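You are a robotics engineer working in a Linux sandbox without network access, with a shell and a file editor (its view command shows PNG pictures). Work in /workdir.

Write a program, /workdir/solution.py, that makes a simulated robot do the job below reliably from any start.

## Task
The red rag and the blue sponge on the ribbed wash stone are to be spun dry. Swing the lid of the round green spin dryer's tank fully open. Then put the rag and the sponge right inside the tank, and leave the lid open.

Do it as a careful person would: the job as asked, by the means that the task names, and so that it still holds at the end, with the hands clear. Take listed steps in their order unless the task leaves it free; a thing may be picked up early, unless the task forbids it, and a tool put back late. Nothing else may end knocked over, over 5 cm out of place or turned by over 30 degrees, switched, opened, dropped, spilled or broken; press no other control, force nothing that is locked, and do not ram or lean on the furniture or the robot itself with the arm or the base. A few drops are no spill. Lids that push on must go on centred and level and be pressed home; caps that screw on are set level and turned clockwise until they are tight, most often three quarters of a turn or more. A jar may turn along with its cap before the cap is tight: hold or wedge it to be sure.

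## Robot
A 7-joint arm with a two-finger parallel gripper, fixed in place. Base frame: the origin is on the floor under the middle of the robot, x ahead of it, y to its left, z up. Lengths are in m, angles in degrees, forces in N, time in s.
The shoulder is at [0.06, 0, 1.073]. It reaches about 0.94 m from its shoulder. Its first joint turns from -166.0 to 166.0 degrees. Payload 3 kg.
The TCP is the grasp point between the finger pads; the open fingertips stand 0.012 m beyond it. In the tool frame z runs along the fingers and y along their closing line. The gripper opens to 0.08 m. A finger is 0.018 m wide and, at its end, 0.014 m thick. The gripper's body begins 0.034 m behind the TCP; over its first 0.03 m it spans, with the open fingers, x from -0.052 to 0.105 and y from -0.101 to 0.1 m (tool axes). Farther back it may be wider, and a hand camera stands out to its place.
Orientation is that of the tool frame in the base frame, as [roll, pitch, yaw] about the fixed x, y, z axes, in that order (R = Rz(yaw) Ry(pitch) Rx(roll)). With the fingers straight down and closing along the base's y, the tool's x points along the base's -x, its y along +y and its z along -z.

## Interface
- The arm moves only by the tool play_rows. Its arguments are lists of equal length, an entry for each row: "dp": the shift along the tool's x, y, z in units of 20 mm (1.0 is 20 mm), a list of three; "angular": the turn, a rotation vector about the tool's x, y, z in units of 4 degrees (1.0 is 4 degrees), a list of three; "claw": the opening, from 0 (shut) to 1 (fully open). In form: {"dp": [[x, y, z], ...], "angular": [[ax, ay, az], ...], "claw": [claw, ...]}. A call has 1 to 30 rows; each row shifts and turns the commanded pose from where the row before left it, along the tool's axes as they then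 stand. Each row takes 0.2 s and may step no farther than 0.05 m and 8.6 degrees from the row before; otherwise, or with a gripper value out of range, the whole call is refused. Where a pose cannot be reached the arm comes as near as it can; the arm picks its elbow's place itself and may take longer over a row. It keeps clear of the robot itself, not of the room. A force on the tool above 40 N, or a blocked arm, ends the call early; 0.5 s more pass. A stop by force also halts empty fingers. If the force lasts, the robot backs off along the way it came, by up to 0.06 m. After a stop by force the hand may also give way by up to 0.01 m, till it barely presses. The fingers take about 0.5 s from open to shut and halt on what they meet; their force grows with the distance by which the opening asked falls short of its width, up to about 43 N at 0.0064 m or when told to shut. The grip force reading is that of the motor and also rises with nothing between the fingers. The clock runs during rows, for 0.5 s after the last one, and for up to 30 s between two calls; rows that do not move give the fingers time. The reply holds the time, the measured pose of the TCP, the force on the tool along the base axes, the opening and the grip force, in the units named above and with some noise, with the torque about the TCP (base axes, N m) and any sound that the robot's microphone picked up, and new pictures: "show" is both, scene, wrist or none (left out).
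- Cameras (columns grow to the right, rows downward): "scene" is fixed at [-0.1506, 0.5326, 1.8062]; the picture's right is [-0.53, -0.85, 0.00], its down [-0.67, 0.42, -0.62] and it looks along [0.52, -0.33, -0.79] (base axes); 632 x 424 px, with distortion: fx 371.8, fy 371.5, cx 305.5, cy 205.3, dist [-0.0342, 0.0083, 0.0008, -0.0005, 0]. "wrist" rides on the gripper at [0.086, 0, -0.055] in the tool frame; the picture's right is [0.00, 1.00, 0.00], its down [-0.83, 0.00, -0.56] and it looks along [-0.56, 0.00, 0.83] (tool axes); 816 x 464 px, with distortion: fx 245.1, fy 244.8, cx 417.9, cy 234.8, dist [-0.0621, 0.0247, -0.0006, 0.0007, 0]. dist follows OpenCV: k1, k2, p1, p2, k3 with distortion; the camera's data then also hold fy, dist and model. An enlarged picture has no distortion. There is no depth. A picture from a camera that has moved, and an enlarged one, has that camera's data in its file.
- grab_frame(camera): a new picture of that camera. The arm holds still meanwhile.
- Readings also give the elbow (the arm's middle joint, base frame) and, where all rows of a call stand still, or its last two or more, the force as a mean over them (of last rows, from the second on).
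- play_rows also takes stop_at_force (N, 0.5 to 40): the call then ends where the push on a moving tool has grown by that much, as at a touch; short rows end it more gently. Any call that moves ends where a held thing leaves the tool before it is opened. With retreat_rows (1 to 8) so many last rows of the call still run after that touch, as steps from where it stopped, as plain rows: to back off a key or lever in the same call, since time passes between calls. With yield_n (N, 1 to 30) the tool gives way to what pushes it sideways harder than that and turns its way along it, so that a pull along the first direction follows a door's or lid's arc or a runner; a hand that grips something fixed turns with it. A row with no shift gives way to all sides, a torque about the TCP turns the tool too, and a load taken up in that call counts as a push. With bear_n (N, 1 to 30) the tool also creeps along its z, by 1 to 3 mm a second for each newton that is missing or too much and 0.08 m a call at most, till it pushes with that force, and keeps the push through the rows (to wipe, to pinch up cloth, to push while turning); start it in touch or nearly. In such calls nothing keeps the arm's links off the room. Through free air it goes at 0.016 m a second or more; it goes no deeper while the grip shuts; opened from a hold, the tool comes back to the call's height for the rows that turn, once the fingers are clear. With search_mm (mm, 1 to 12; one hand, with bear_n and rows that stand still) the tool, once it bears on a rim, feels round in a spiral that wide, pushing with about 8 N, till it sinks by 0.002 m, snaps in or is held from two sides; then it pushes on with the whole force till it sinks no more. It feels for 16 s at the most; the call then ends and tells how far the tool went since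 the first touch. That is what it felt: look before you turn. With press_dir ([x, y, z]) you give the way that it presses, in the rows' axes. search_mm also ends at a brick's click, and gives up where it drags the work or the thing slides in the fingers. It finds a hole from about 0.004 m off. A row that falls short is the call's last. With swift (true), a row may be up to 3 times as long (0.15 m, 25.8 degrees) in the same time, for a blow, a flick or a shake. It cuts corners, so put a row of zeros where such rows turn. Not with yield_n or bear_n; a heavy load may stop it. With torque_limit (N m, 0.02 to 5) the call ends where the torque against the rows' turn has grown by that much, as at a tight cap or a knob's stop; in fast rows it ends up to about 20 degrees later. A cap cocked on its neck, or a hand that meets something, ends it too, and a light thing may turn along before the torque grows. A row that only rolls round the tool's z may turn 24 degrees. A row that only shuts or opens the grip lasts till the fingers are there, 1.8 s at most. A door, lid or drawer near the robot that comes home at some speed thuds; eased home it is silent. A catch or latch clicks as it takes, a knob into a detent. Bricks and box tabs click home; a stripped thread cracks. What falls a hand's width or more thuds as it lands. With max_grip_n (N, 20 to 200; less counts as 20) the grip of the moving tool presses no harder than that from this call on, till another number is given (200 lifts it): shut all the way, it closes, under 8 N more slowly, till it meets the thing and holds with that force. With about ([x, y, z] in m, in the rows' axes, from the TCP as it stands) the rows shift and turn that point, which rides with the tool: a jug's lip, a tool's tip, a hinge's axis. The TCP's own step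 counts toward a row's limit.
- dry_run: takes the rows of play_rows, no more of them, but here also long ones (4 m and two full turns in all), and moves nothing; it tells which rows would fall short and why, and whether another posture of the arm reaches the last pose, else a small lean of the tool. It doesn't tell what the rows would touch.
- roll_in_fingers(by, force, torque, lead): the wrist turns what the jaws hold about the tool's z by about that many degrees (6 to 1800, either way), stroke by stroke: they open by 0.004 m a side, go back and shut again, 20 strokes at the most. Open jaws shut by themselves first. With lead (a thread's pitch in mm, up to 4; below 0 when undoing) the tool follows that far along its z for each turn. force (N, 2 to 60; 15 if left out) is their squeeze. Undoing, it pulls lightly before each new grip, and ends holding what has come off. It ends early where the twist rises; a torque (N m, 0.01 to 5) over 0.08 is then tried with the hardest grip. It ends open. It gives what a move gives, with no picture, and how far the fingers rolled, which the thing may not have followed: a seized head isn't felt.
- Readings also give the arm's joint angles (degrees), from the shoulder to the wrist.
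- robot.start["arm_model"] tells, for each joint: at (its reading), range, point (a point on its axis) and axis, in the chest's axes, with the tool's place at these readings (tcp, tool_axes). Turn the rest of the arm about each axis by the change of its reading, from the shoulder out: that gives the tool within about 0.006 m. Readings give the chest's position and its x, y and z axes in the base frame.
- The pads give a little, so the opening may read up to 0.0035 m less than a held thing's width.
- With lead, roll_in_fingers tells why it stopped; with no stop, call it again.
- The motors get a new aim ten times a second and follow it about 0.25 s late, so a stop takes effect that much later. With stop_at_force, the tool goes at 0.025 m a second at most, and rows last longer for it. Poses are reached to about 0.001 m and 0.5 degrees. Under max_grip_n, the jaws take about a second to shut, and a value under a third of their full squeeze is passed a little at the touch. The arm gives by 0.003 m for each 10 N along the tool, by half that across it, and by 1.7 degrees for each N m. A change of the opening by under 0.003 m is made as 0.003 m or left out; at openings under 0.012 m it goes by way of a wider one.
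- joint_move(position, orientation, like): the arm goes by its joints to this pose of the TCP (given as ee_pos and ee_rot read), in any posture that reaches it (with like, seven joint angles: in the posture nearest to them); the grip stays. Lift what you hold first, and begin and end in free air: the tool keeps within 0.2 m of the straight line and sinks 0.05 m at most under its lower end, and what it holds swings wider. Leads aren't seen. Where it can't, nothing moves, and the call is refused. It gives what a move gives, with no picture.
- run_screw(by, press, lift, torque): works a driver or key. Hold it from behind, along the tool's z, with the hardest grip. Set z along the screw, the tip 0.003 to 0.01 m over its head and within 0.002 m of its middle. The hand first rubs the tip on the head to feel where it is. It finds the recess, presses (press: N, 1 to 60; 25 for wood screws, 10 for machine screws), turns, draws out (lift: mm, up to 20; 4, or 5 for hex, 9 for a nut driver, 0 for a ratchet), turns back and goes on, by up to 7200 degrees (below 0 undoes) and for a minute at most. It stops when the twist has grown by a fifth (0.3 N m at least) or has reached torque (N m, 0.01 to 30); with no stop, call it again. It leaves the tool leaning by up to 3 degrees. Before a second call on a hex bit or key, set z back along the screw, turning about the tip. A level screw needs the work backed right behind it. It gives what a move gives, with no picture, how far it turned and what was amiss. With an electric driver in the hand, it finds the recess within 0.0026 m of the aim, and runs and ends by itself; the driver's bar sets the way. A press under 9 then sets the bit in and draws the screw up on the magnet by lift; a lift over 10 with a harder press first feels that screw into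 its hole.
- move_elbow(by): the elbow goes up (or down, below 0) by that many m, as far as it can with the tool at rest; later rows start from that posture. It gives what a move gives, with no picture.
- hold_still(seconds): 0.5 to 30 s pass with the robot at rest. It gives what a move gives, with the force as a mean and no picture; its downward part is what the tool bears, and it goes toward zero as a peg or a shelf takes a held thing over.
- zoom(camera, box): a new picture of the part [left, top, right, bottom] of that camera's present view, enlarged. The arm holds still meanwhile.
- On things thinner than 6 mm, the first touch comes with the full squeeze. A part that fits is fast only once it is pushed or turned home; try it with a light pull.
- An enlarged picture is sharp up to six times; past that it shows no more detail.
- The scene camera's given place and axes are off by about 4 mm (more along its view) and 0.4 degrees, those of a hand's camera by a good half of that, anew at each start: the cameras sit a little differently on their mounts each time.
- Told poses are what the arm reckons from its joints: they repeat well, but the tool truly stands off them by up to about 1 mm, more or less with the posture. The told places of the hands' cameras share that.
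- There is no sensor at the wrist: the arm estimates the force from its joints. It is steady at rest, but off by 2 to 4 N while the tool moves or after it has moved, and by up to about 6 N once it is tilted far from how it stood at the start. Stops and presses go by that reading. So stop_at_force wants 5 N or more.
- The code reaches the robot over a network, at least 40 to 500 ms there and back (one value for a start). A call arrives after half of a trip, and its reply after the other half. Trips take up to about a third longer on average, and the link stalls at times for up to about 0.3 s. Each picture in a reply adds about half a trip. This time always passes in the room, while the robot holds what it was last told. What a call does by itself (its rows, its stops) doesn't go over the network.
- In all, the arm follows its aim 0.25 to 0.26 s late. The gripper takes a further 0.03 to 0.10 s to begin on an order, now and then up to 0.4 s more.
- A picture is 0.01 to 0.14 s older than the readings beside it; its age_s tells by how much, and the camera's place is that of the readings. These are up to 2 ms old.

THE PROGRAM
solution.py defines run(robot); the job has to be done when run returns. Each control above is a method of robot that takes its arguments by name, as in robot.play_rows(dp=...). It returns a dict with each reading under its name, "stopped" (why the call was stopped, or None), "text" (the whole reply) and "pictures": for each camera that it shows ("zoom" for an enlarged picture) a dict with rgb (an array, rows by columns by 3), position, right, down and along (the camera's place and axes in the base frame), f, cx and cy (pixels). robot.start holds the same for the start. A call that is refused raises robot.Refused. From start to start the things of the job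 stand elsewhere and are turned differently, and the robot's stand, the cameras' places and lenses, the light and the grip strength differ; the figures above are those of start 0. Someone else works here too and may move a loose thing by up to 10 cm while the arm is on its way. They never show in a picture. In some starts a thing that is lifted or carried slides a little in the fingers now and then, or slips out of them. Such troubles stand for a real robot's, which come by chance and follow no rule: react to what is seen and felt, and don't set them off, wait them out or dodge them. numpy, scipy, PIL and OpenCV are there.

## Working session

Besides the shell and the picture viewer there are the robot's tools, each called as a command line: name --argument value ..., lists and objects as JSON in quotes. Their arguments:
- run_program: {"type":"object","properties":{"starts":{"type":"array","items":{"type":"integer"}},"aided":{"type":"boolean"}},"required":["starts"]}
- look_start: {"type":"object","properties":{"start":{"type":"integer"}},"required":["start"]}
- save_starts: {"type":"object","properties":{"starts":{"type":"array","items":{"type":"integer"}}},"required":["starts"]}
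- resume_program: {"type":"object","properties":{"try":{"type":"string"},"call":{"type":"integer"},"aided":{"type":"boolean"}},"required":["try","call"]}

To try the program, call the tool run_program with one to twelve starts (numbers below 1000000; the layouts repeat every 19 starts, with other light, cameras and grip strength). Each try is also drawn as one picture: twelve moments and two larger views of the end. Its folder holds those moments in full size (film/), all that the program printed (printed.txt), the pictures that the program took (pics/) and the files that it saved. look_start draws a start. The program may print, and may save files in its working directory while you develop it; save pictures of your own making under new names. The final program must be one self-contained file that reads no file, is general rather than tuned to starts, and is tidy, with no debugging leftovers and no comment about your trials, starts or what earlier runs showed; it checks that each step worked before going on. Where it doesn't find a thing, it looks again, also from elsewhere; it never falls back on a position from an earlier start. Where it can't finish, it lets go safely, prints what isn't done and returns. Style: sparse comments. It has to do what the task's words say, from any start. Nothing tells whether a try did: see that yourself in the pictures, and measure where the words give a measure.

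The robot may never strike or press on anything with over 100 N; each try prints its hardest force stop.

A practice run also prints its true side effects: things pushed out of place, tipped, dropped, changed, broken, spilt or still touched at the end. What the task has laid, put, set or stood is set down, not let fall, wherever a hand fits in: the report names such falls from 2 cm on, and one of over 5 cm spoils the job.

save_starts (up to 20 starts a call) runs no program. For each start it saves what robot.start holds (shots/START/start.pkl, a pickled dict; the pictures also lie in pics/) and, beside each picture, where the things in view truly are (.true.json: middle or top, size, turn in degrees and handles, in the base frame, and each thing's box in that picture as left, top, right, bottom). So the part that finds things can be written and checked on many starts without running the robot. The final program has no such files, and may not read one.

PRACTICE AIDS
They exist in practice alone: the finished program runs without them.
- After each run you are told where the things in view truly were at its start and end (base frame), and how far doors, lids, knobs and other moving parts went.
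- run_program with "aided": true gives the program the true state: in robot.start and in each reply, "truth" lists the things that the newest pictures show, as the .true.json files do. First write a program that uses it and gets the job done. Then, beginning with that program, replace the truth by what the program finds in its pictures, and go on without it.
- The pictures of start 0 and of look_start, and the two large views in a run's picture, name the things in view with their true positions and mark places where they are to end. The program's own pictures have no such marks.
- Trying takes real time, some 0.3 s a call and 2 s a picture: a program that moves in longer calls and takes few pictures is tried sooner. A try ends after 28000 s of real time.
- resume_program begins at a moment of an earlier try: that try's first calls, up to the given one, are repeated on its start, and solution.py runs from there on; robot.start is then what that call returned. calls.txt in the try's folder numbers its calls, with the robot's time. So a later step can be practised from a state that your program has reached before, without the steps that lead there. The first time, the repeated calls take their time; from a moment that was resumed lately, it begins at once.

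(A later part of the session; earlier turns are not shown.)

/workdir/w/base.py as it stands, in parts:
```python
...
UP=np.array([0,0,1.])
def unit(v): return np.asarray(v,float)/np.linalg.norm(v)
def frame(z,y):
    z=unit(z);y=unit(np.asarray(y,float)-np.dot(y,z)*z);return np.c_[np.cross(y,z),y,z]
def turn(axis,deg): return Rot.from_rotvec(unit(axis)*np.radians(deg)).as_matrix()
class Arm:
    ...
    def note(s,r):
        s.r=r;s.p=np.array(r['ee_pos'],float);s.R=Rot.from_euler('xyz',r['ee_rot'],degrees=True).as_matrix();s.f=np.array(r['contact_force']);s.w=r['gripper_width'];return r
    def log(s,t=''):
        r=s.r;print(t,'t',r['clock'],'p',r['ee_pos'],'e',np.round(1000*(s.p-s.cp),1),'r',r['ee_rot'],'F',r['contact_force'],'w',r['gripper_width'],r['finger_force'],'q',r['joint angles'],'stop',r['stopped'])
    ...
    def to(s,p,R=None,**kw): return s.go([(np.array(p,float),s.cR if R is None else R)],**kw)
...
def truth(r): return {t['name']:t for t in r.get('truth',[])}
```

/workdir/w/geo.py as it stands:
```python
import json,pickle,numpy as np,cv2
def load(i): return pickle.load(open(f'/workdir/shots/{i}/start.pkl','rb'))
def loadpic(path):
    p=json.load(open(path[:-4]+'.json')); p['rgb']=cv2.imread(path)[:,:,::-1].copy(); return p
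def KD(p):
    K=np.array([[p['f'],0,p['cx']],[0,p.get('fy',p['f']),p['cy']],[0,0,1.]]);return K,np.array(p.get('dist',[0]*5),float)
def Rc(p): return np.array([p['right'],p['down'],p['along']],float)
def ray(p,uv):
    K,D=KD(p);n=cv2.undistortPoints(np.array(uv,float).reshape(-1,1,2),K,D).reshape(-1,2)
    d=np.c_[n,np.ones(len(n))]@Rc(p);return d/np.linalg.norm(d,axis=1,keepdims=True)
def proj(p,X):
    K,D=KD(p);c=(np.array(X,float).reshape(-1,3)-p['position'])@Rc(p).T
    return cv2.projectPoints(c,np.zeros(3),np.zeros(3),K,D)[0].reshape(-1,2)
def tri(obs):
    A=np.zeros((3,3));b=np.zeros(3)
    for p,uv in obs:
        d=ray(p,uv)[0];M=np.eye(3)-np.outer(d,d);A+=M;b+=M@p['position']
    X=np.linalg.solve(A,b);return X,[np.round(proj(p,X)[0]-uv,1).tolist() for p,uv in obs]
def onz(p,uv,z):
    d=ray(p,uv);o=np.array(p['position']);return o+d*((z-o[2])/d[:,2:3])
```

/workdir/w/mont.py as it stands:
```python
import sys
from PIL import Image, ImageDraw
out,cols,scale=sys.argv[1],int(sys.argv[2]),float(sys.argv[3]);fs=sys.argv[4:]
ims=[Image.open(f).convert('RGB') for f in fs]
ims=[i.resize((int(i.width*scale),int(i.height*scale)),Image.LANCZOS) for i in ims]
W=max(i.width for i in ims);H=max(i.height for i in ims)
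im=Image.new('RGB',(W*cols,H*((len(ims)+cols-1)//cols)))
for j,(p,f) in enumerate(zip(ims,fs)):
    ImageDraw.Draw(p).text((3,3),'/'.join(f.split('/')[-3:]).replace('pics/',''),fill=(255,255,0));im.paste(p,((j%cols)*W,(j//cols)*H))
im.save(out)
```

View /workdir/w/m.png

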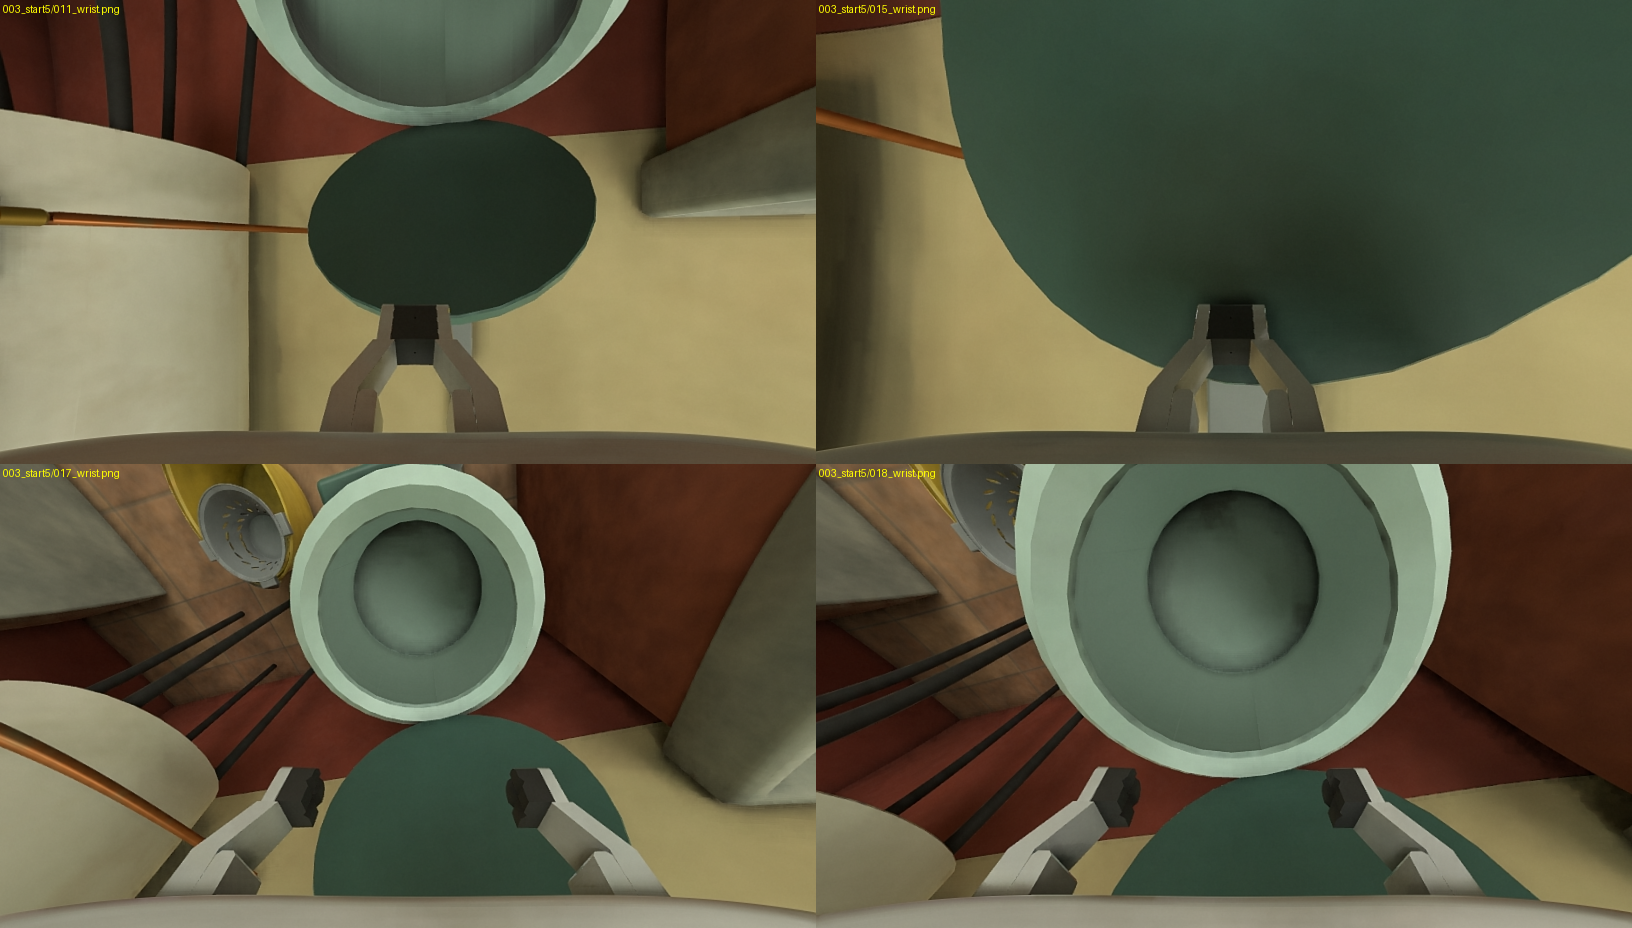

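```bash
cd /workdir/w; cat > fit.py <<'E'
from geo import *
from scipy.optimize import least_squares
P='../runs/003_start5/pics/'
A=loadpic(P+'017_wrist.png');B=loadpic(P+'018_wrist.png')
def fit(name,obs):
    def res(x):
        r=[]
        for p,pts in obs:
            X=onz(p,pts,x[3]);r+=list(np.linalg.norm(X[:,:2]-x[:2],axis=1)-x[2])
        return r
    s=least_squares(res,[.686,.092,.15,.6]);print(name,s.x.round(4),np.round(s.fun,4))
def a(*l): return [(x,y-464) for x,y in l]
def b(*l): return [(x-816,y-464) for x,y in l]
fit('outer',[(A,a((290,598),(545,598),(418,721),(418,464))),(B,b((1016,560),(1451,550),(1234,777)))])
fit('inner',[(A,a((318,606),(517,606),(418,704),(418,508))),(B,b((1068,575),(1398,585),(1234,752)))])
fit('floor',[(A,a((354,588),(482,588),(418,656),(418,520))),(B,b((1147,580),(1319,580),(1234,672),(1234,490)))])
fit('bevel',[(A,a((304,602),(531,600),(418,484),(418,712))),(B,b((1043,570),(1424,570),(1234,764)))])
E
python3 fit.py; cd ..; python3 -c "
from PIL import Image
a=Image.open('runs/003_start5/pics/019_wrist.png').crop((180,40,660,400)).resize((960,720),Image.LANCZOS)
b=Image.open('runs/003_start5/film.png')
import os;print(os.listdir('runs/003_start5/film'))
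a.save('w/m.png')"
```

```text
outer [0.6843 0.0905 0.1847 0.705 ] [ 0.002   0.0014 -0.0017 -0.0013 -0.0008 -0.0003  0.0007]
inner [0.6844 0.0905 0.1484 0.6965] [ 0.0013  0.0012  0.0005 -0.0036  0.0015  0.0016 -0.0024]
floor [0.6898 0.0934 0.1493 0.4642] [-0.0011 -0.0003  0.0023 -0.0006  0.0009  0.0001 -0.0021  0.0008]
bevel [0.683  0.09   0.1674 0.6995] [ 0.0015  0.0007 -0.0017 -0.0006 -0.0001  0.0007 -0.0005]
['05_24s.png', '11_41s.png', '07_33s.png', '03_15s.png', '09_39s.png', '08_37s.png', '10_41s.png', '00_0s.png', '06_30s.png', '02_14s.png', '01_7s.png', '04_22s.png']
```

View /workdir/w/m.png

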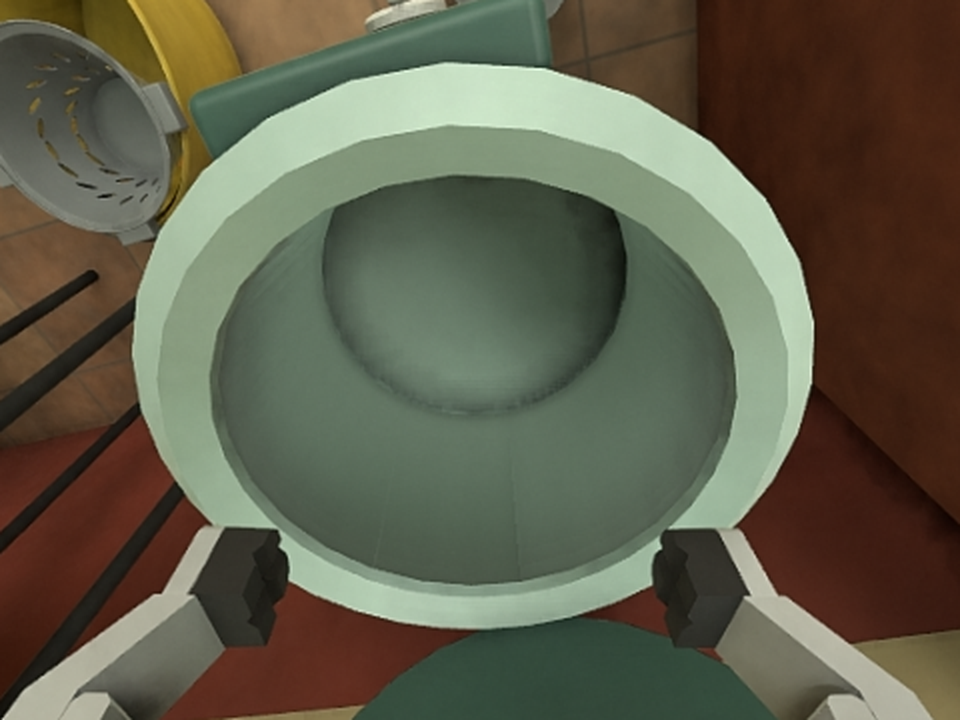

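```bash
cd /workdir/w; cat > kin.py <<'E'
import numpy as np
from scipy.spatial.transform import Rotation as Rot
from scipy.optimize import least_squares
from base import *
class Kin:
    def __init__(s,start):
        m=start['arm_model'];C=np.array(start['chest axes']).T;o=np.array(start['chest position'])
        s.at=np.array(m['at']);s.range=np.array(m['range']);s.pt=np.array(m['point'])@C.T+o;s.ax=np.array([unit(a) for a in m['axis']])@C.T
        s.tcp=C@m['tcp']+o;s.R=Rot.from_matrix(C@np.array(m['tool_axes']).T).as_matrix()
    def fk(s,q):
        R=np.eye(3);t=np.zeros(3);P=[];A=[]
        for p,a,d in zip(s.pt,s.ax,np.array(q)-s.at):
            P.append(R@p+t);A.append(R@a);Q=turn(a,d);t=t+R@(p-Q@p);R=R@Q
        return R@s.tcp+t,R@s.R,np.array(P),np.array(A)
    def ik(s,p,R,q3=0,seed=None):
        az=np.degrees(np.arctan2(p[1],p[0]-s.pt[0][0]))
        yaw=np.degrees(np.arctan2(-R[0,1],R[1,1]))
        q0=np.array([az,20,q3,100,0,50,(az-yaw+209)%360-209]) if seed is None else np.array(seed,float)
        def res(q):
            a,B,_,_=s.fk(q);return np.r_[(a-p)*1000,Rot.from_matrix(B@R.T).as_rotvec()*300,(q[2]-q3)*0.05]
        lo=s.range[:,0].copy();lo[3]=30
        r=least_squares(res,np.clip(q0,lo+1,s.range[:,1]-1),bounds=(lo,s.range[:,1]));return r.x,np.linalg.norm(r.fun[:6])
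E
cat > ov.py <<'E'
from geo import *;from kin import *
def body(k,q):
    p,R,P,A=k.fk(q);W=P[4];z=A[4];y=A[5];x=np.cross(y,z);t=np.linspace(0,2*np.pi,24)[:,None];c,s=np.cos(t),np.sin(t)
    out=[W+y*d+r*(c*x+s*z) for d,r in((-0.044,0.045),(0.04,0.05),(0.1,0.048),(0.13,0.02))]
    out+=[W+z*d+0.055*(c*x+s*y) for d in(-0.22,-0.26)]
    out+=[p-R[:,2]*d+0.044*(c*R[:,0]+s*R[:,1]) for d in(0.1,0.2,0.29)]
    out+=[p+np.array([[a,b,d] for a,b in((-.032,-.1),(.032,-.1),(.032,.1),(-.032,.1),(-.032,-.1))])@R.T for d in(-0.034,-0.1)]
    return out
def draw(p,curves,S):
    im=cv2.resize(p['rgb'][:,:,::-1],None,fx=S,fy=S,interpolation=cv2.INTER_CUBIC)
    for c in curves: cv2.polylines(im,[((proj(p,c)+.5)*S).astype(np.int32)],False,(0,0,255),1,cv2.LINE_AA)
    return im
if __name__=='__main__':
    d=load(5);k=Kin(d);ims=[]
    for f,q in(('003_start5/pics/019_scene.png',[129.4, -30.4, -126.2, 127.5, -39.2, 40.3, 0.4]),('002_start5/pics/007_scene.png',[43.4, 23.2, -41.0, 123.9, 23.2, 40.6, 32.0]),('003_start5/pics/015_scene.png',[159.9, -34.8, -139.4, 107.1, -2.1, -6.9, -24.5])):
        p=loadpic('../runs/'+f);u=proj(p,k.fk(q)[2][4])[0]*3;im=draw(p,body(k,q),3);x,y=int(u[0]),int(u[1]);ims.append(im[y-220:y+280,x-230:x+270])
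    cv2.imwrite('m.png',np.hstack(ims))
E
python3 ov.py
```

```text
(no output)
```

View /workdir/w/m.png

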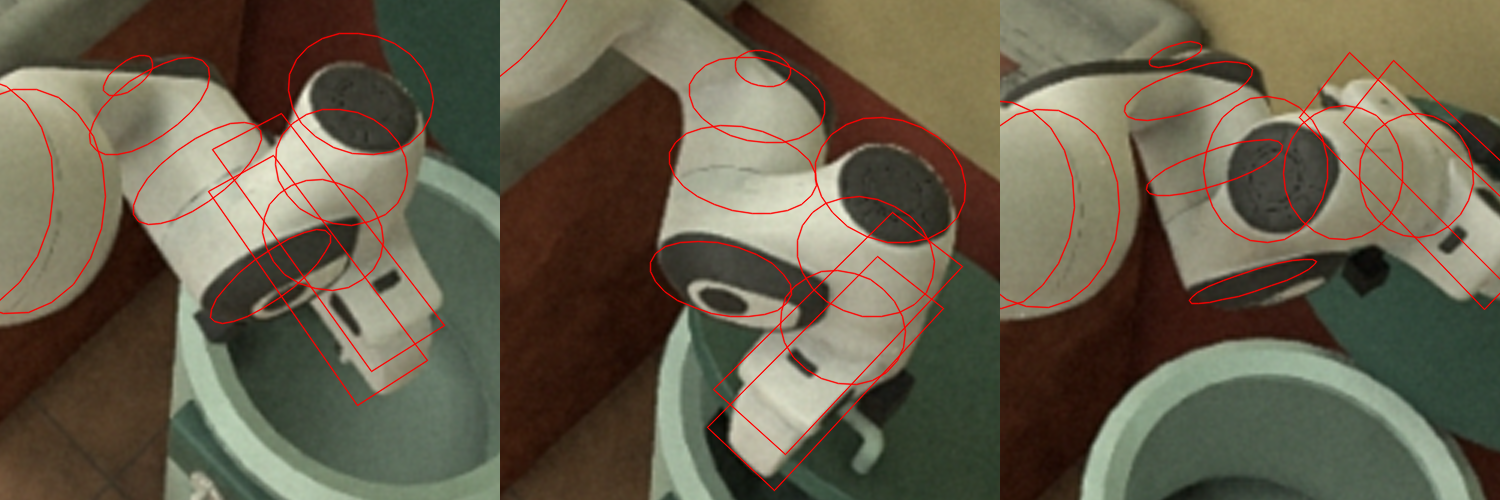

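```bash
cd /workdir/w; cat > clr.py <<'E'
from geo import *;from kin import *
from scipy.optimize import minimize
t=np.linspace(0,2*np.pi,16,endpoint=False)[:,None];c_,s_=np.cos(t),np.sin(t)
def cloud(k,q):
    p,R,P,A=k.fk(q);W=P[4];z=A[4];y=A[5];x=np.cross(y,z)
    hub=[W+y*d+r*(c_*x+s_*z) for d,r in((-0.047,0.045),(0.0,0.05),(0.04,0.05),(0.09,0.048),(0.115,0.035))]
    base=W-z*0.21+0.055*(c_*x+s_*y)
    strut=[W-z*d+y*0.10+0.032*(c_*x+s_*y) for d in(0.03,0.07,0.11)]
    hull=[hub[2]*(1-a)+a*(W-z*0.21+0.055*(c_*x+s_*z*0)) for a in(.15,.3,.5)]
    col=[p-R[:,2]*d+0.046*(c_*R[:,0]+s_*R[:,1]) for d in(0.1,0.15,0.2)]
    hand=p+np.array([[a,b,d] for a,b in((-.035,-.103),(.035,-.103),(.035,.103),(-.035,.103),(0.12,0.03),(0.12,-0.03)) for d in(-0.034,-0.1)])@R.T
    return dict(hub=np.vstack(hub),fore=np.vstack(strut+hull+[base]),col=np.vstack(col),hand=hand)
def clear(X,c):
    r=np.linalg.norm(X[:,:2]-c[:2],axis=1);dr=np.maximum(0.147-r,r-0.19);dz=X[:,2]-0.708
    return np.where((dr>0)&(dz>0),np.hypot(dr,dz),np.maximum(dr,dz)).min()
def pose(c,x,z):
    e=unit([c[0]-.06,c[1],0]);l=np.cross(UP,e)
    R=turn(l,x[3])@turn(e,x[4])@turn(UP,x[2])@frame(-UP,l)
    return np.r_[c[:2],z]+e*x[0]+l*x[1],R
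def ev(k,c,x,z,q3=0):
    p,R=pose(c,x,z);q,err=k.ik(p,R,q3);return {n:round(clear(X,c),3) for n,X in cloud(k,q).items()},q.round(0),round(err,1)
if __name__=='__main__':
  k=Kin(load(5))
  for c in([.649,.126],[.684,.09],[.72,.126],[.755,.09]):
    c=np.array(c);print(c)
    for z in(0.49,):
      for x in([0,0,0,0,0],[0.02,0,0,0,0],[0.02,-.015,0,0,0],[0.02,-0.02,0,0,0],[0,-0.015,0,8,0],[0.0,-0.015,180,8,0],[-0.02,-0.015,180,12,0],[0.01,-0.01,0,5,5]):
        print(z,x,*ev(k,c,x,z))
E
python3 clr.py | sed 's/np.float64//g'
```

```text
[0.649 0.126]
0.49 [0, 0, 0, 0, 0] {'hub': (-0.02), 'fore': (0.005), 'col': (0.101), 'hand': (0.023)} [12. 81.  0. 82. -0. 17. -0.] 0.0
0.49 [0.02, 0, 0, 0, 0] {'hub': (-0.007), 'fore': (0.006), 'col': (0.081), 'hand': (0.03)} [12. 83. -0. 76. -0. 20. -0.] 0.0
0.49 [0.02, -0.015, 0, 0, 0] {'hub': (0.003), 'fore': (0.008), 'col': (0.076), 'hand': (0.017)} [11. 83. -0. 76. -0. 20. -1.] 0.0
0.49 [0.02, -0.02, 0, 0, 0] {'hub': (0.007), 'fore': (0.009), 'col': (0.073), 'hand': (0.012)} [10. 83. -0. 76. -0. 20. -2.] 0.0
0.49 [0, -0.015, 0, 8, 0] {'hub': (0.01), 'fore': (0.018), 'col': (0.07), 'hand': (0.019)} [11. 82. -0. 76. -0. 30. -1.] 0.0
0.49 [0.0, -0.015, 180, 8, 0] {'hub': (0.01), 'fore': (0.018), 'col': (0.07), 'hand': (0.007)} [  11.   82.   -0.   76.   -0.   30. -181.] 0.0
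0.49 [-0.02, -0.015, 180, 12, 0] {'hub': (0.008), 'fore': (0.021), 'col': (0.076), 'hand': (0.02)} [  11.   81.   -0.   78.   -1.   33. -181.] 0.0
0.49 [0.01, -0.01, 0, 5, 5] {'hub': (0.019), 'fore': (0.028), 'col': (0.063), 'hand': (0.015)} [ 11.  83.  -0.  75.  11.  28. -11.] 0.0
[0.684 0.09 ]
0.49 [0, 0, 0, 0, 0] {'hub': (-0.02), 'fore': (-0.001), 'col': (0.101), 'hand': (0.023)} [ 8. 84. -0. 74. -0. 22. -0.] 0.0
0.49 [0.02, 0, 0, 0, 0] {'hub': (-0.007), 'fore': (0.002), 'col': (0.081), 'hand': (0.03)} [ 8. 87. -0. 67. -0. 26. -0.] 0.0
0.49 [0.02, -0.015, 0, 0, 0] {'hub': (0.003), 'fore': (0.003), 'col': (0.076), 'hand': (0.017)} [ 7. 87. -0. 67. -0. 26. -1.] 0.0
0.49 [0.02, -0.02, 0, 0, 0] {'hub': (0.007), 'fore': (0.006), 'col': (0.073), 'hand': (0.012)} [ 6. 87. -0. 67. -0. 26. -2.] 0.0
0.49 [0, -0.015, 0, 8, 0] {'hub': (0.01), 'fore': (0.014), 'col': (0.07), 'hand': (0.019)} [ 7. 87.  0. 65. -0. 36. -1.] 0.0
0.49 [0.0, -0.015, 180, 8, 0] {'hub': (0.01), 'fore': (0.014), 'col': (0.07), 'hand': (0.007)} [   7.   87.   -0.   65.   -0.   36. -181.] 0.0
0.49 [-0.02, -0.015, 180, 12, 0] {'hub': (0.007), 'fore': (0.017), 'col': (0.076), 'hand': (0.02)} [   7.   85.   -0.   68.   -0.   39. -181.] 0.0
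0.49 [0.01, -0.01, 0, 5, 5] {'hub': (0.019), 'fore': (0.025), 'col': (0.063), 'hand': (0.015)} [ 7. 87. -0. 65.  9. 33. -9.] 0.0
[0.72  0.126]
0.49 [0, 0, 0, 0, 0] {'hub': (-0.018), 'fore': (-0.005), 'col': (0.101), 'hand': (0.023)} [11. 92. -0. 57. -0. 31. -0.] 0.0
0.49 [0.02, 0, 0, 0, 0] {'hub': (-0.007), 'fore': (-0.006), 'col': (0.081), 'hand': (0.03)} [11. 98. -0. 44. -0. 38. -0.] 0.0
0.49 [0.02, -0.015, 0, 0, 0] {'hub': (0.003), 'fore': (-0.001), 'col': (0.076), 'hand': (0.017)} [10. 98. -0. 44. -0. 38. -1.] 0.0
0.49 [0.02, -0.02, 0, 0, 0] {'hub': (0.007), 'fore': (0.001), 'col': (0.073), 'hand': (0.012)} [ 9. 98.  0. 44. -0. 38. -2.] 0.0
0.49 [0, -0.015, 0, 8, 0] {'hub': (0.01), 'fore': (0.007), 'col': (0.07), 'hand': (0.019)} [10. 99. -0. 40. -0. 49. -1.] 0.0
0.49 [0.0, -0.015, 180, 8, 0] {'hub': (0.01), 'fore': (0.007), 'col': (0.07), 'hand': (0.007)} [  10.   99.   -0.   40.   -0.   49. -181.] 0.0
0.49 [-0.02, -0.015, 180, 12, 0] {'hub': (0.008), 'fore': (0.009), 'col': (0.076), 'hand': (0.02)} [  10.   95.   -0.   47.   -0.   50. -181.] 0.0
0.49 [0.01, -0.01, 0, 5, 5] {'hub': (0.019), 'fore': (0.016), 'col': (0.063), 'hand': (0.015)} [ 9. 99.  1. 40.  5. 46. -6.] 1.1
[0.755 0.09 ]
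0.49 [0, 0, 0, 0, 0] {'hub': (-0.019), 'fore': (-0.009), 'col': (0.096), 'hand': (0.019)} [ 7. 99. -0. 41. -0. 39. -0.] 4.8
0.49 [0.02, 0, 0, 0, 0] {'hub': (-0.015), 'fore': (-0.003), 'col': (0.098), 'hand': (0.026)} [ 7. 99. -0. 40. -0. 40. -0.] 19.8
0.49 [0.02, -0.015, 0, 0, 0] {'hub': (-0.01), 'fore': (-0.001), 'col': (0.086), 'hand': (0.022)} [ 6. 99. -0. 40.  0. 40. -1.] 19.9
0.49 [0.02, -0.02, 0, 0, 0] {'hub': (-0.007), 'fore': (-0.0), 'col': (0.081), 'hand': (0.018)} [ 6. 99.  0. 40. -0. 40. -2.] 20.0
0.49 [0, -0.015, 0, 8, 0] {'hub': (-0.004), 'fore': (0.007), 'col': (0.085), 'hand': (0.009)} [ 6. 99. -0. 38. -0. 49. -1.] 20.9
0.49 [0.0, -0.015, 180, 8, 0] {'hub': (-0.004), 'fore': (0.007), 'col': (0.085), 'hand': (0.02)} [   6.   99.   -0.   38.   -0.   49. -181.] 20.9
0.49 [-0.02, -0.015, 180, 12, 0] {'hub': (-0.003), 'fore': (0.008), 'col': (0.082), 'hand': (0.015)} [   6.   99.   -0.   38.   -0.   54. -181.] 15.3
0.49 [0.01, -0.01, 0, 5, 5] {'hub': (0.005), 'fore': (0.008), 'col': (0.075), 'hand': (0.015)} [ 5. 99.  1. 39.  5. 46. -6.] 22.4
```

```bash
cd /workdir/w; cat > opt.py <<'E'
from clr import *
k=Kin(load(5))
def soft(X,c):
    r=np.linalg.norm(X[:,:2]-c[:2],axis=1);dr=np.maximum(0.147-r,r-0.19);dz=X[:,2]-0.708
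    return np.where((dr>0)&(dz>0),np.hypot(dr,dz),np.maximum(dr,dz))
for c in([.649,.126],[.684,.09],[.72,.126],[.755,.09]):
  c=np.array(c)
  for z,tm in((0.49,10),(0.49,18),(0.505,10),(0.505,18)):
   for yaw in (0,180):
    p,R=pose(c,[0,-.015,yaw,8,0],z);q0,_=k.ik(p,R)
    def cons(x):
        q=x[:7]*10;p,R,_,_=k.fk(q);X=np.vstack(list(cloud(k,q).values()))
        return np.r_[soft(X,c)*100-x[7],(z-p[2])*100,(-R[2,2]-np.cos(np.radians(tm)))*100]
    b=[(a/10,b/10) for a,b in k.range];b[1]=(0,9.7);b[3]=(3.8,17);b[2]=(-.01,.01);b[6]=(q0[6]/10-2.5,q0[6]/10+2.5)
    r=minimize(lambda x:-x[7],np.r_[q0/10,0],constraints={'type':'ineq','fun':cons},bounds=b+[(-5,5)],method='SLSQP')
    q=r.x[:7]*10;p,R,_,_=k.fk(q);e=unit([c[0]-.06,c[1],0]);l=np.cross(UP,e)
    print(c,z,tm,'clear %.1f'%r.x[7],q.round(0),'off',np.round([(p[:2]-c)@e[:2],(p[:2]-c)@l[:2],p[2]],3),'tilt',np.degrees(np.arcsin([R[:,2]@e,R[:,2]@l])).round(1),'yaw',np.degrees(np.arctan2(-R[:,1]@e,R[:,1]@l)).round(),cons(r.x).min().round(2))
E
python3 opt.py
```

```text
[0.649 0.126] 0.49 10 clear 2.6 [11. 85.  0. 72. 19. 28. 24.] off [ 0.014 -0.004  0.483] tilt [-3.8  9.2] yaw -43.0 -0.0
[0.649 0.126] 0.49 10 clear 1.8 [  10.   82.    0.   77.   10.   30. -206.] off [-0.009 -0.011  0.487] tilt [-8.5  5.3] yaw -165.0 -0.0
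[0.649 0.126] 0.49 18 clear 3.1 [11. 87.  0. 69. 25. 34. 16.] off [0.004 0.01  0.47 ] tilt [-6.7 13.9] yaw -40.0 -0.0
[0.649 0.126] 0.49 18 clear 2.7 [  11.   82.   -0.   76.   18.   38. -206.] off [-0.025  0.006  0.49 ] tilt [-14.   11.1] yaw -172.0 -0.0
[0.649 0.126] 0.505 10 clear 2.8 [11. 80. -0. 78. 20. 28. 24.] off [ 0.012 -0.002  0.505] tilt [-4.1  9.1] yaw -43.0 -0.0
[0.649 0.126] 0.505 10 clear 2.0 [  11.   79.   -0.   81.   12.   29. -206.] off [-0.011 -0.009  0.505] tilt [-8.1  5.8] yaw -166.0 -0.0
[0.649 0.126] 0.505 18 clear 3.1 [11. 80.  0. 77. 24. 31. 16.] off [0.004 0.008 0.505] tilt [-6.3 12.4] yaw -39.0 -0.0
[0.649 0.126] 0.505 18 clear 2.9 [  11.   79.    0.   80.   19.   37. -206.] off [-0.026  0.009  0.505] tilt [-13.7  11.5] yaw -173.0 -0.0
[0.684 0.09 ] 0.49 10 clear 2.7 [ 7. 88. -0. 63. 17. 34. 24.] off [ 0.015 -0.002  0.49 ] tilt [-3.8  9.2] yaw -40.0 -0.0
[0.684 0.09 ] 0.49 10 clear 1.8 [   7.   86.   -0.   68.    9.   35. -206.] off [-0.009 -0.011  0.49 ] tilt [-8.5  5.2] yaw -164.0 -0.0
[0.684 0.09 ] 0.49 18 clear 3.1 [ 7. 90. -0. 60. 20. 40. 16.] off [0.003 0.01  0.482] tilt [-7.9 13. ] yaw -35.0 -0.0
[0.684 0.09 ] 0.49 18 clear 2.7 [   7.   86.    0.   65.   14.   44. -206.] off [-0.025  0.005  0.49 ] tilt [-14.6  10.2] yaw -168.0 -0.0
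[0.684 0.09 ] 0.505 10 clear 2.7 [ 7. 85. -0. 67. 16. 34. 24.] off [ 0.012 -0.002  0.505] tilt [-4.6  8.9] yaw -39.0 -0.0
[0.684 0.09 ] 0.505 10 clear 1.9 [   7.   82.   -0.   72.   10.   34. -206.] off [-0.01  -0.01   0.505] tilt [-8.3  5.6] yaw -164.0 -0.0
[0.684 0.09 ] 0.505 18 clear 3.1 [ 7. 85.  0. 67. 19. 38. 15.] off [0.004 0.008 0.505] tilt [-7.5 11.5] yaw -33.0 -0.0
[0.684 0.09 ] 0.505 18 clear 2.9 [   7.   83.    0.   70.   14.   44. -206.] off [-0.027  0.007  0.505] tilt [-14.9   9.9] yaw -168.0 -0.0
[0.72  0.126] 0.49 10 clear 2.0 [ 9. 97. -0. 44.  6. 48. 24.] off [-0.006 -0.012  0.49 ] tilt [-8.7  5. ] yaw -30.0 -0.0
[0.72  0.126] 0.49 10 clear 1.8 [   9.   96.    0.   45.    6.   48. -206.] off [-0.008 -0.012  0.49 ] tilt [-8.7  4.8] yaw -161.0 -0.0
[0.72  0.126] 0.49 18 clear 2.1 [10. 97. -0. 44. 15. 49. -4.] off [-0.009  0.011  0.49 ] tilt [-8.9 11.2] yaw -9.0 -0.0
[0.72  0.126] 0.49 18 clear 2.4 [   9.   97.   -0.   43.   12.   56. -182.] off [-0.027  0.009  0.49 ] tilt [-14.7  10.2] yaw 171.0 -0.0
[0.72  0.126] 0.505 10 clear 2.8 [ 9. 96.  0. 44. 11. 47. 24.] off [ 0.012 -0.     0.505] tilt [-5.4  8.4] yaw -34.0 -0.0
[0.72  0.126] 0.505 10 clear 2.0 [   9.   91.    0.   53.    6.   45. -206.] off [-0.01  -0.011  0.505] tilt [-8.9  4.5] yaw -161.0 -0.0
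[0.72  0.126] 0.505 18 clear 3.1 [ 9. 96.  0. 43. 14. 51. 17.] off [0.003 0.009 0.505] tilt [-8.4 11.1] yaw -29.0 -0.0
[0.72  0.126] 0.505 18 clear 2.8 [   9.   93.    0.   48.   10.   55. -206.] off [-0.027  0.004  0.505] tilt [-15.5   9. ] yaw -164.0 -0.0
[0.755 0.09 ] 0.49 10 clear -0.2 [ 6. 97. -0. 44.  6. 48. 24.] off [-0.035 -0.006  0.49 ] tilt [-8.7  5. ] yaw -30.0 -0.0
[0.755 0.09 ] 0.49 10 clear -0.2 [   6.   97.   -0.   44.    6.   48. -181.] off [-0.035 -0.006  0.49 ] tilt [-8.7  5. ] yaw 175.0 -0.0
[0.755 0.09 ] 0.49 18 clear -0.2 [  6.  97.  -0.  44.  11.  47. -11.] off [-0.032  0.006  0.49 ] tilt [-7.3  8.3] yaw 2.0 -0.0
[0.755 0.09 ] 0.49 18 clear 0.2 [   6.   97.   -0.   43.    8.   57. -181.] off [-0.061  0.002  0.49 ] tilt [-16.6   6.8] yaw 174.0 -0.0
[0.755 0.09 ] 0.505 10 clear 0.9 [ 6. 97. -0. 41.  6. 51. 24.] off [-0.024 -0.007  0.505] tilt [-8.8  4.7] yaw -29.0 -0.0
[0.755 0.09 ] 0.505 10 clear 0.9 [   6.   97.   -0.   41.    5.   52. -181.] off [-0.025 -0.01   0.505] tilt [-9.2  3.8] yaw 176.0 -0.0
[0.755 0.09 ] 0.505 18 clear 0.9 [ 7. 97. -0. 41. 13. 49.  4.] off [-0.019  0.012  0.505] tilt [-6.8  9.6] yaw -14.0 -0.0
[0.755 0.09 ] 0.505 18 clear 1.4 [   7.   97.   -0.   40.   13.   57. -181.] off [-0.042  0.023  0.505] tilt [-13.9  11.3] yaw 171.0 -0.0
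```

```bash
cd /workdir; cat > w/e3.py <<'E'
def run(robot):
    a=Arm(robot);T=truth(robot.start);L=T['spin dryer lid']
    c=np.array(L['centre']);h=np.array(L['handles'][0]);pv=np.array(L['pivot']);u=unit((pv-c)*[1,1,0]);v=np.cross(UP,u)
    s=np.array(T['sponge']['centre']);g=np.array(T['red rag']['centre'])
    R=frame(-UP,v)
    for p in (s+[0,0,0.3]+u*0.1,s+[0,0,0.3]+u*0.25+v*0.1,s+[0,0,0.2]+u*0.15-v*0.1,s+[0,0,0.12]+u*0.05,g+[0,0,0.12]):
        a.to(p,R,show='wrist');a.log('look')
    a.to(g+[0,0,0.025],R,claw=0.8,show='wrist');a.log('near')
    a.to(g+[0,0,0.0],R,stop_at_force=5);a.log('touch')
    a.note(robot.play_rows(dp=[[0,0,0]]*12,angular=[[0,0,0]]*12,claw=[0.8]*3+list(np.linspace(0.7,0,6))+[0]*3,bear_n=6,show='wrist'));a.claw=0;a.cp,a.cR=a.p,a.R;a.log('pinch');print(a.r['text'][-300:])
    a.to(a.p+[0,0,0.06],R,step=0.015,show='both');a.log('lift')
    a.to(a.p+[0,0,0.22],R,step=0.025,show='both');a.log('lift');print(truth(a.r).get('red rag'))
E
cat w/base.py w/e3.py > solution.py
```

```text
(no output)
```

run_program --starts '[5]' --aided true

```text
start 5: the program ran to its end; ended at 30 s after 10 calls; force stops 0; side effects: stone rag is still touched; picture: runs/004_start5/film.png
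truly, at the start (base frame, m): spin dryer lid middle [0.684, 0.09, 0.713], turned to -0.0 degrees (shut 0.0, open 92.0); sponge middle [0.212, 0.353, 0.825]; red rag middle [0.269, 0.554, 0.81], its own corners [[0.282, 0.379, 0.809], [0.439, 0.559, 0.811], [0.258, 0.72, 0.81], [0.101, 0.54, 0.812]], 100% lying open
truly, at the end (base frame, m): spin dryer lid middle [0.684, 0.09, 0.713], turned to -0.0 degrees (shut 0.0, open 92.0); sponge middle [0.212, 0.353, 0.825]; red rag middle [0.268, 0.554, 1.034], its own corners [[0.26, 0.476, 0.958], [0.333, 0.576, 0.967], [0.274, 0.588, 0.965], [0.242, 0.533, 0.955]], 21% lying open
truly, parts that move: spin dryer lid turns from 0 (shut) to 92 (open) degrees: -0 at the start, -0 to -0 on the way, -0 at the end
look t 2.1 p [0.2829, 0.4239, 1.1255] e [0.2 0.2 0.5] r [-179.8, 0.0, -134.7] F [-0.3, 0.5, -0.3] w 0.0801 0.0 q [69.2, -13.9, -6.3, 125.8, -1.9, 68.1, 18.5] stop None
look t 4.2 p [0.318, 0.6019, 1.1257] e [-0.1  1.4  0.7] r [-180.0, 0.1, -134.9] F [0.6, -1.4, 0.0] w 0.0801 0.0 q [69.1, 17.6, -2.7, 87.0, 0.7, 75.3, 21.3] stop None
look t 6.6 p [0.3888, 0.3881, 1.0249] e [ 0.  -0.3 -0.1] r [179.9, 0.3, -134.9] F [0.0, -1.0, 0.1] w 0.0801 0.1 q [58.1, -3.7, -8.3, 130.2, -0.5, 53.2, 5.0] stop None
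look t 8.7 p [0.2473, 0.3889, 0.945] e [-0.1  0.5  0. ] r [-179.9, 0.3, -135.0] F [-0.3, -1.3, -0.6] w 0.0801 0.0 q [68.6, -8.3, -4.4, 149.1, -1.3, 38.9, 20.2] stop None
look t 10.8 p [0.2683, 0.5548, 0.9307] e [-0.7  0.8  0.7] r [-179.9, 0.0, -134.9] F [-0.5, -0.5, -0.2] w 0.0801 0.0 q [69.8, 17.5, -0.4, 117.2, 0.0, 45.3, 24.3] stop None
near t 12.4 p [0.2691, 0.5547, 0.8356] e [0.1 0.7 0.6] r [180.0, 0.2, -134.9] F [0.5, -0.3, 1.0] w 0.064 0.0 q [71.5, 27.8, -2.1, 118.1, 1.7, 33.9, 23.2] stop None
touch t 14.4 p [0.2689, 0.5547, 0.8226] e [0. 0. 0.] r [180.0, 0.2, -134.9] F [-0.9, -0.2, 0.3] w 0.064 0.1 q [71.3, 29.4, -1.9, 117.9, 1.6, 32.5, 23.2] stop stopped in row 1: the force on the tool changed by as much as was asked; the commanded pose now lies on the row's line, as far along as the tool got
pinch t 24.0 p [0.2684, 0.5552, 0.8225] e [0. 0. 0.] r [179.9, 0.0, -134.8] F [-2.0, -1.4, 5.1] w 0.0034 3.1 q [71.0, 29.6, -1.6, 117.6, 1.7, 32.8, 23.0] stop None
pper_width: 0.0034
finger_force: 3.1
joint angles: [71.0, 29.6, -1.6, 117.6, 1.7, 32.8, 23.0]
elbow: [0.1359, 0.214, 1.3069]
joints allow a turn about the tool's z of: [130.0, -270.0]
chest position: [-0.0, 0.0001, 1.0731]
chest axes: [[1.0, 0.0, 0.0001], [0.0, 1.0, 0.0001], [-0.0001, -0.0001, 1.0]]
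lift t 26.1 p [0.2688, 0.5541, 0.879] e [ 0.4 -1.1 -3.5] r [179.9, 0.0, -134.8] F [-1.3, -1.7, -0.5] w 0.0034 4.0 q [70.7, 22.8, -1.4, 118.2, 1.1, 39.0, 23.4] stop None
lift t 29.1 p [0.2683, 0.553, 1.0965] e [-0.5 -1.1 -2.5] r [179.9, 0.0, -135.3] F [0.0, -0.8, 0.4] w 0.0034 4.2 q [69.0, 6.3, 0.3, 106.7, 0.1, 66.9, 24.6] stop None
{'name': 'red rag', 'centre': [0.268, 0.554, 1.034], 'corners': [[0.264, 0.63, 1.029], [0.205, 0.512, 1.021], [0.245, 0.471, 0.99], [0.335, 0.56, 0.986]], 'top_z': 1.105, 'own_corners': [[0.259, 0.476, 0.958], [0.334, 0.578, 0.967], [0.275, 0.59, 0.965], [0.241, 0.534, 0.956]], 'lies_open': 0.21}
```

```bash
cd /workdir; P=runs/004_start5/pics; ls $P | grep png | tr '\n' ' '; python3 w/mont.py w/m.png 2 0.85 $P/001_wrist.png $P/003_wrist.png $P/004_wrist.png $P/008_wrist.png $P/010_wrist.png $P/010_scene.png
```

```text
000_scene.png 000_wrist.png 001_wrist.png 002_wrist.png 003_wrist.png 005_wrist.png 006_wrist.png 007_wrist.png 010_wrist.png 012_scene.png 012_wrist.png 013_scene.png 013_wrist.png Traceback (most recent call last):
  File "/workdir/w/mont.py", line 4, in <module>
    ims=[Image.open(f).convert('RGB') for f in fs]
         ~~~~~~~~~~^^^
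    fp = builtins.open(filename, "rb")
FileNotFoundError: [Errno 2] No such file or directory: 'runs/004_start5/pics/004_wrist.png'
```

View /workdir/w/m.png

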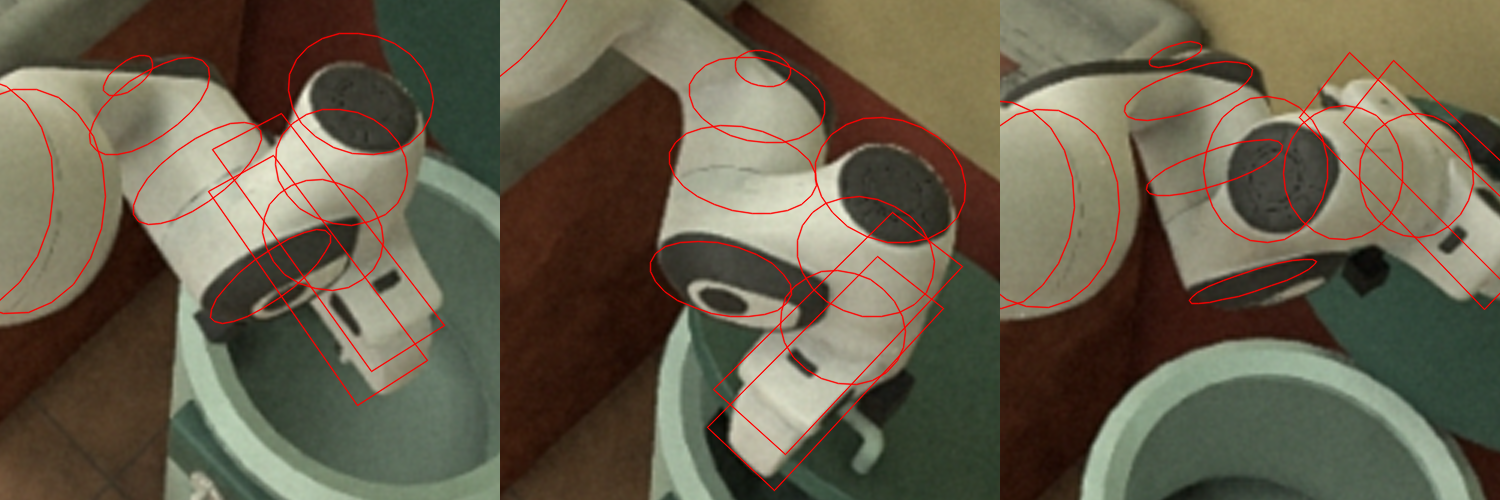

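```bash
cd /workdir; rm w/m.png; P=runs/004_start5/pics; python3 w/mont.py w/m.png 2 0.85 $P/001_wrist.png $P/003_wrist.png $P/005_wrist.png $P/010_wrist.png $P/013_wrist.png $P/013_scene.png
```

```text
(no output)
```

View /workdir/w/m.png

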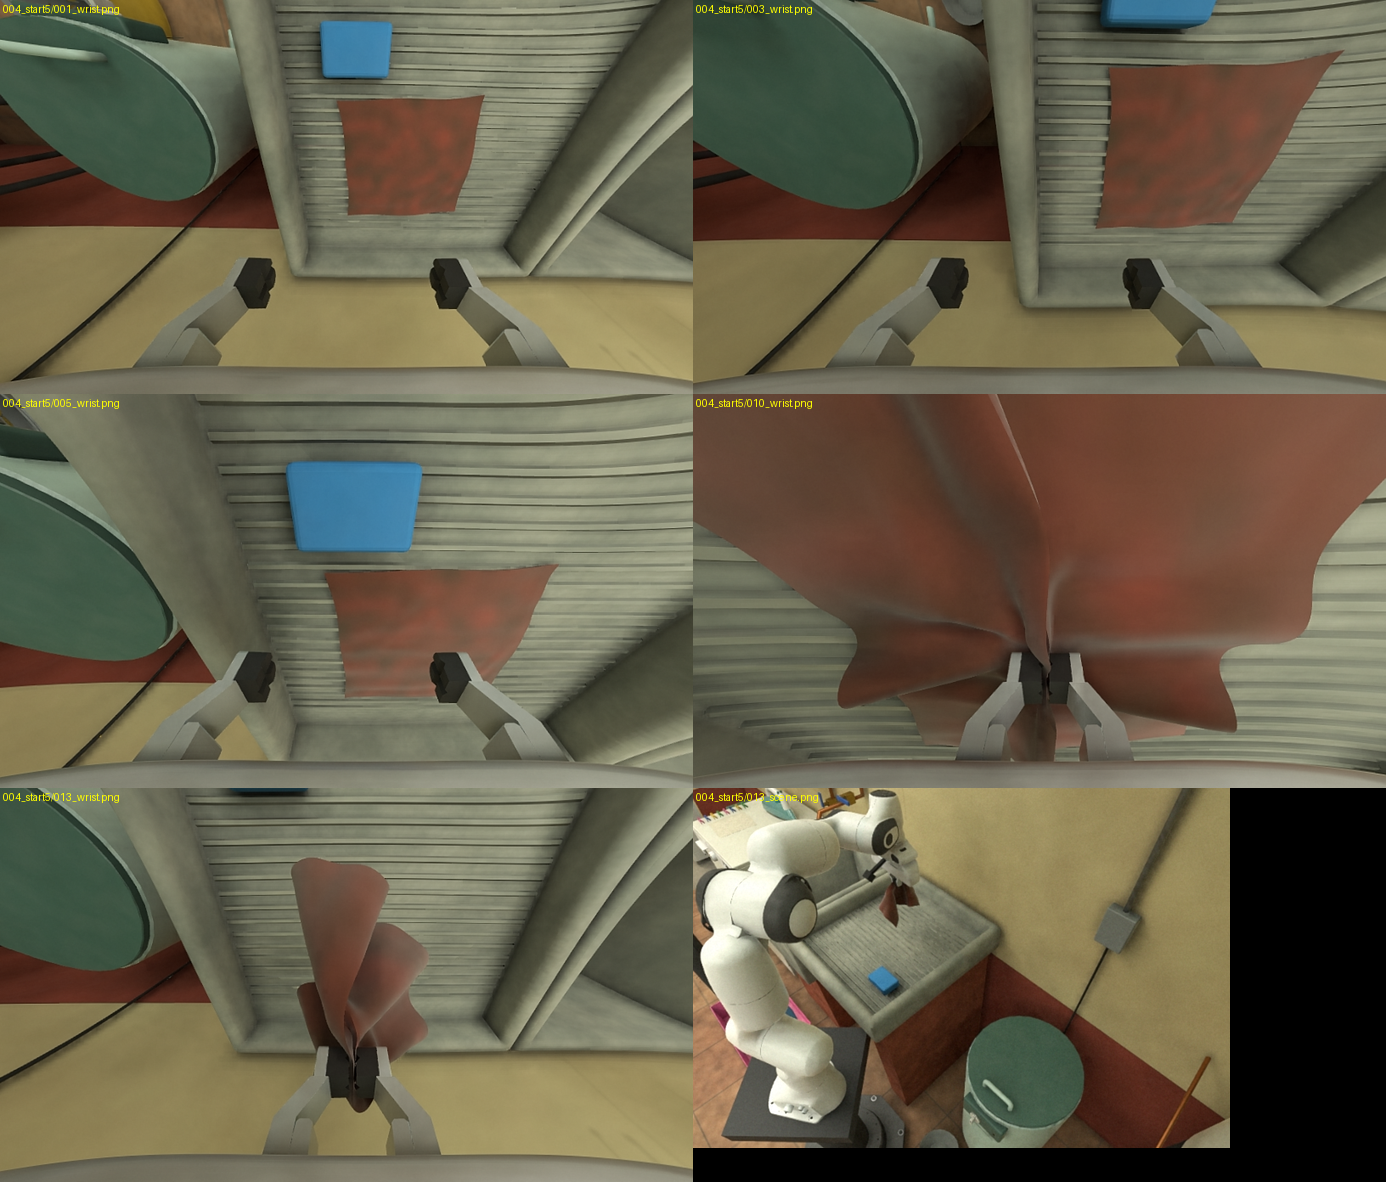

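```bash
cd /workdir/w; cat > ortho.py <<'E'
from geo import *
u=np.array([.7071,.7071,0]);v=np.array([-.7071,.7071,0]);c=np.array([.684,.09,0])
def ortho(p,z,U=(-.35,.35),V=(.3,1.1),res=0.0015):
    uu,vv=np.meshgrid(np.arange(*U,res),np.arange(*V,res),indexing='ij')
    X=c+uu[...,None]*u+vv[...,None]*v+[0,0,z];m=proj(p,X).reshape(*uu.shape,2).astype(np.float32)
    im=cv2.remap(p['rgb'][:,:,::-1],m[...,0],m[...,1],cv2.INTER_LINEAR)
    for a in np.arange(-.3,.31,.1):
        y=int((a-U[0])/res);cv2.line(im,(0,y),(12,y),(0,255,255));cv2.putText(im,'%.1f'%a,(14,y+4),0,.35,(0,255,255))
    for a in np.arange(.4,1.1,.1):
        x=int((a-V[0])/res);cv2.line(im,(x,0),(x,12),(0,255,255));cv2.putText(im,'%.1f'%a,(x-8,24),0,.35,(0,255,255))
    return im
A=load(5)['pictures']['wrist'];B=load(15)['pictures']['scene'];C=load(6)['pictures']['scene']
cv2.imwrite('m.png',np.vstack([np.hstack([ortho(p,z) for p in(A,B,C)]) for z in(0.808,0.88)]))
E
python3 ortho.py
```

```text
(no output)
```

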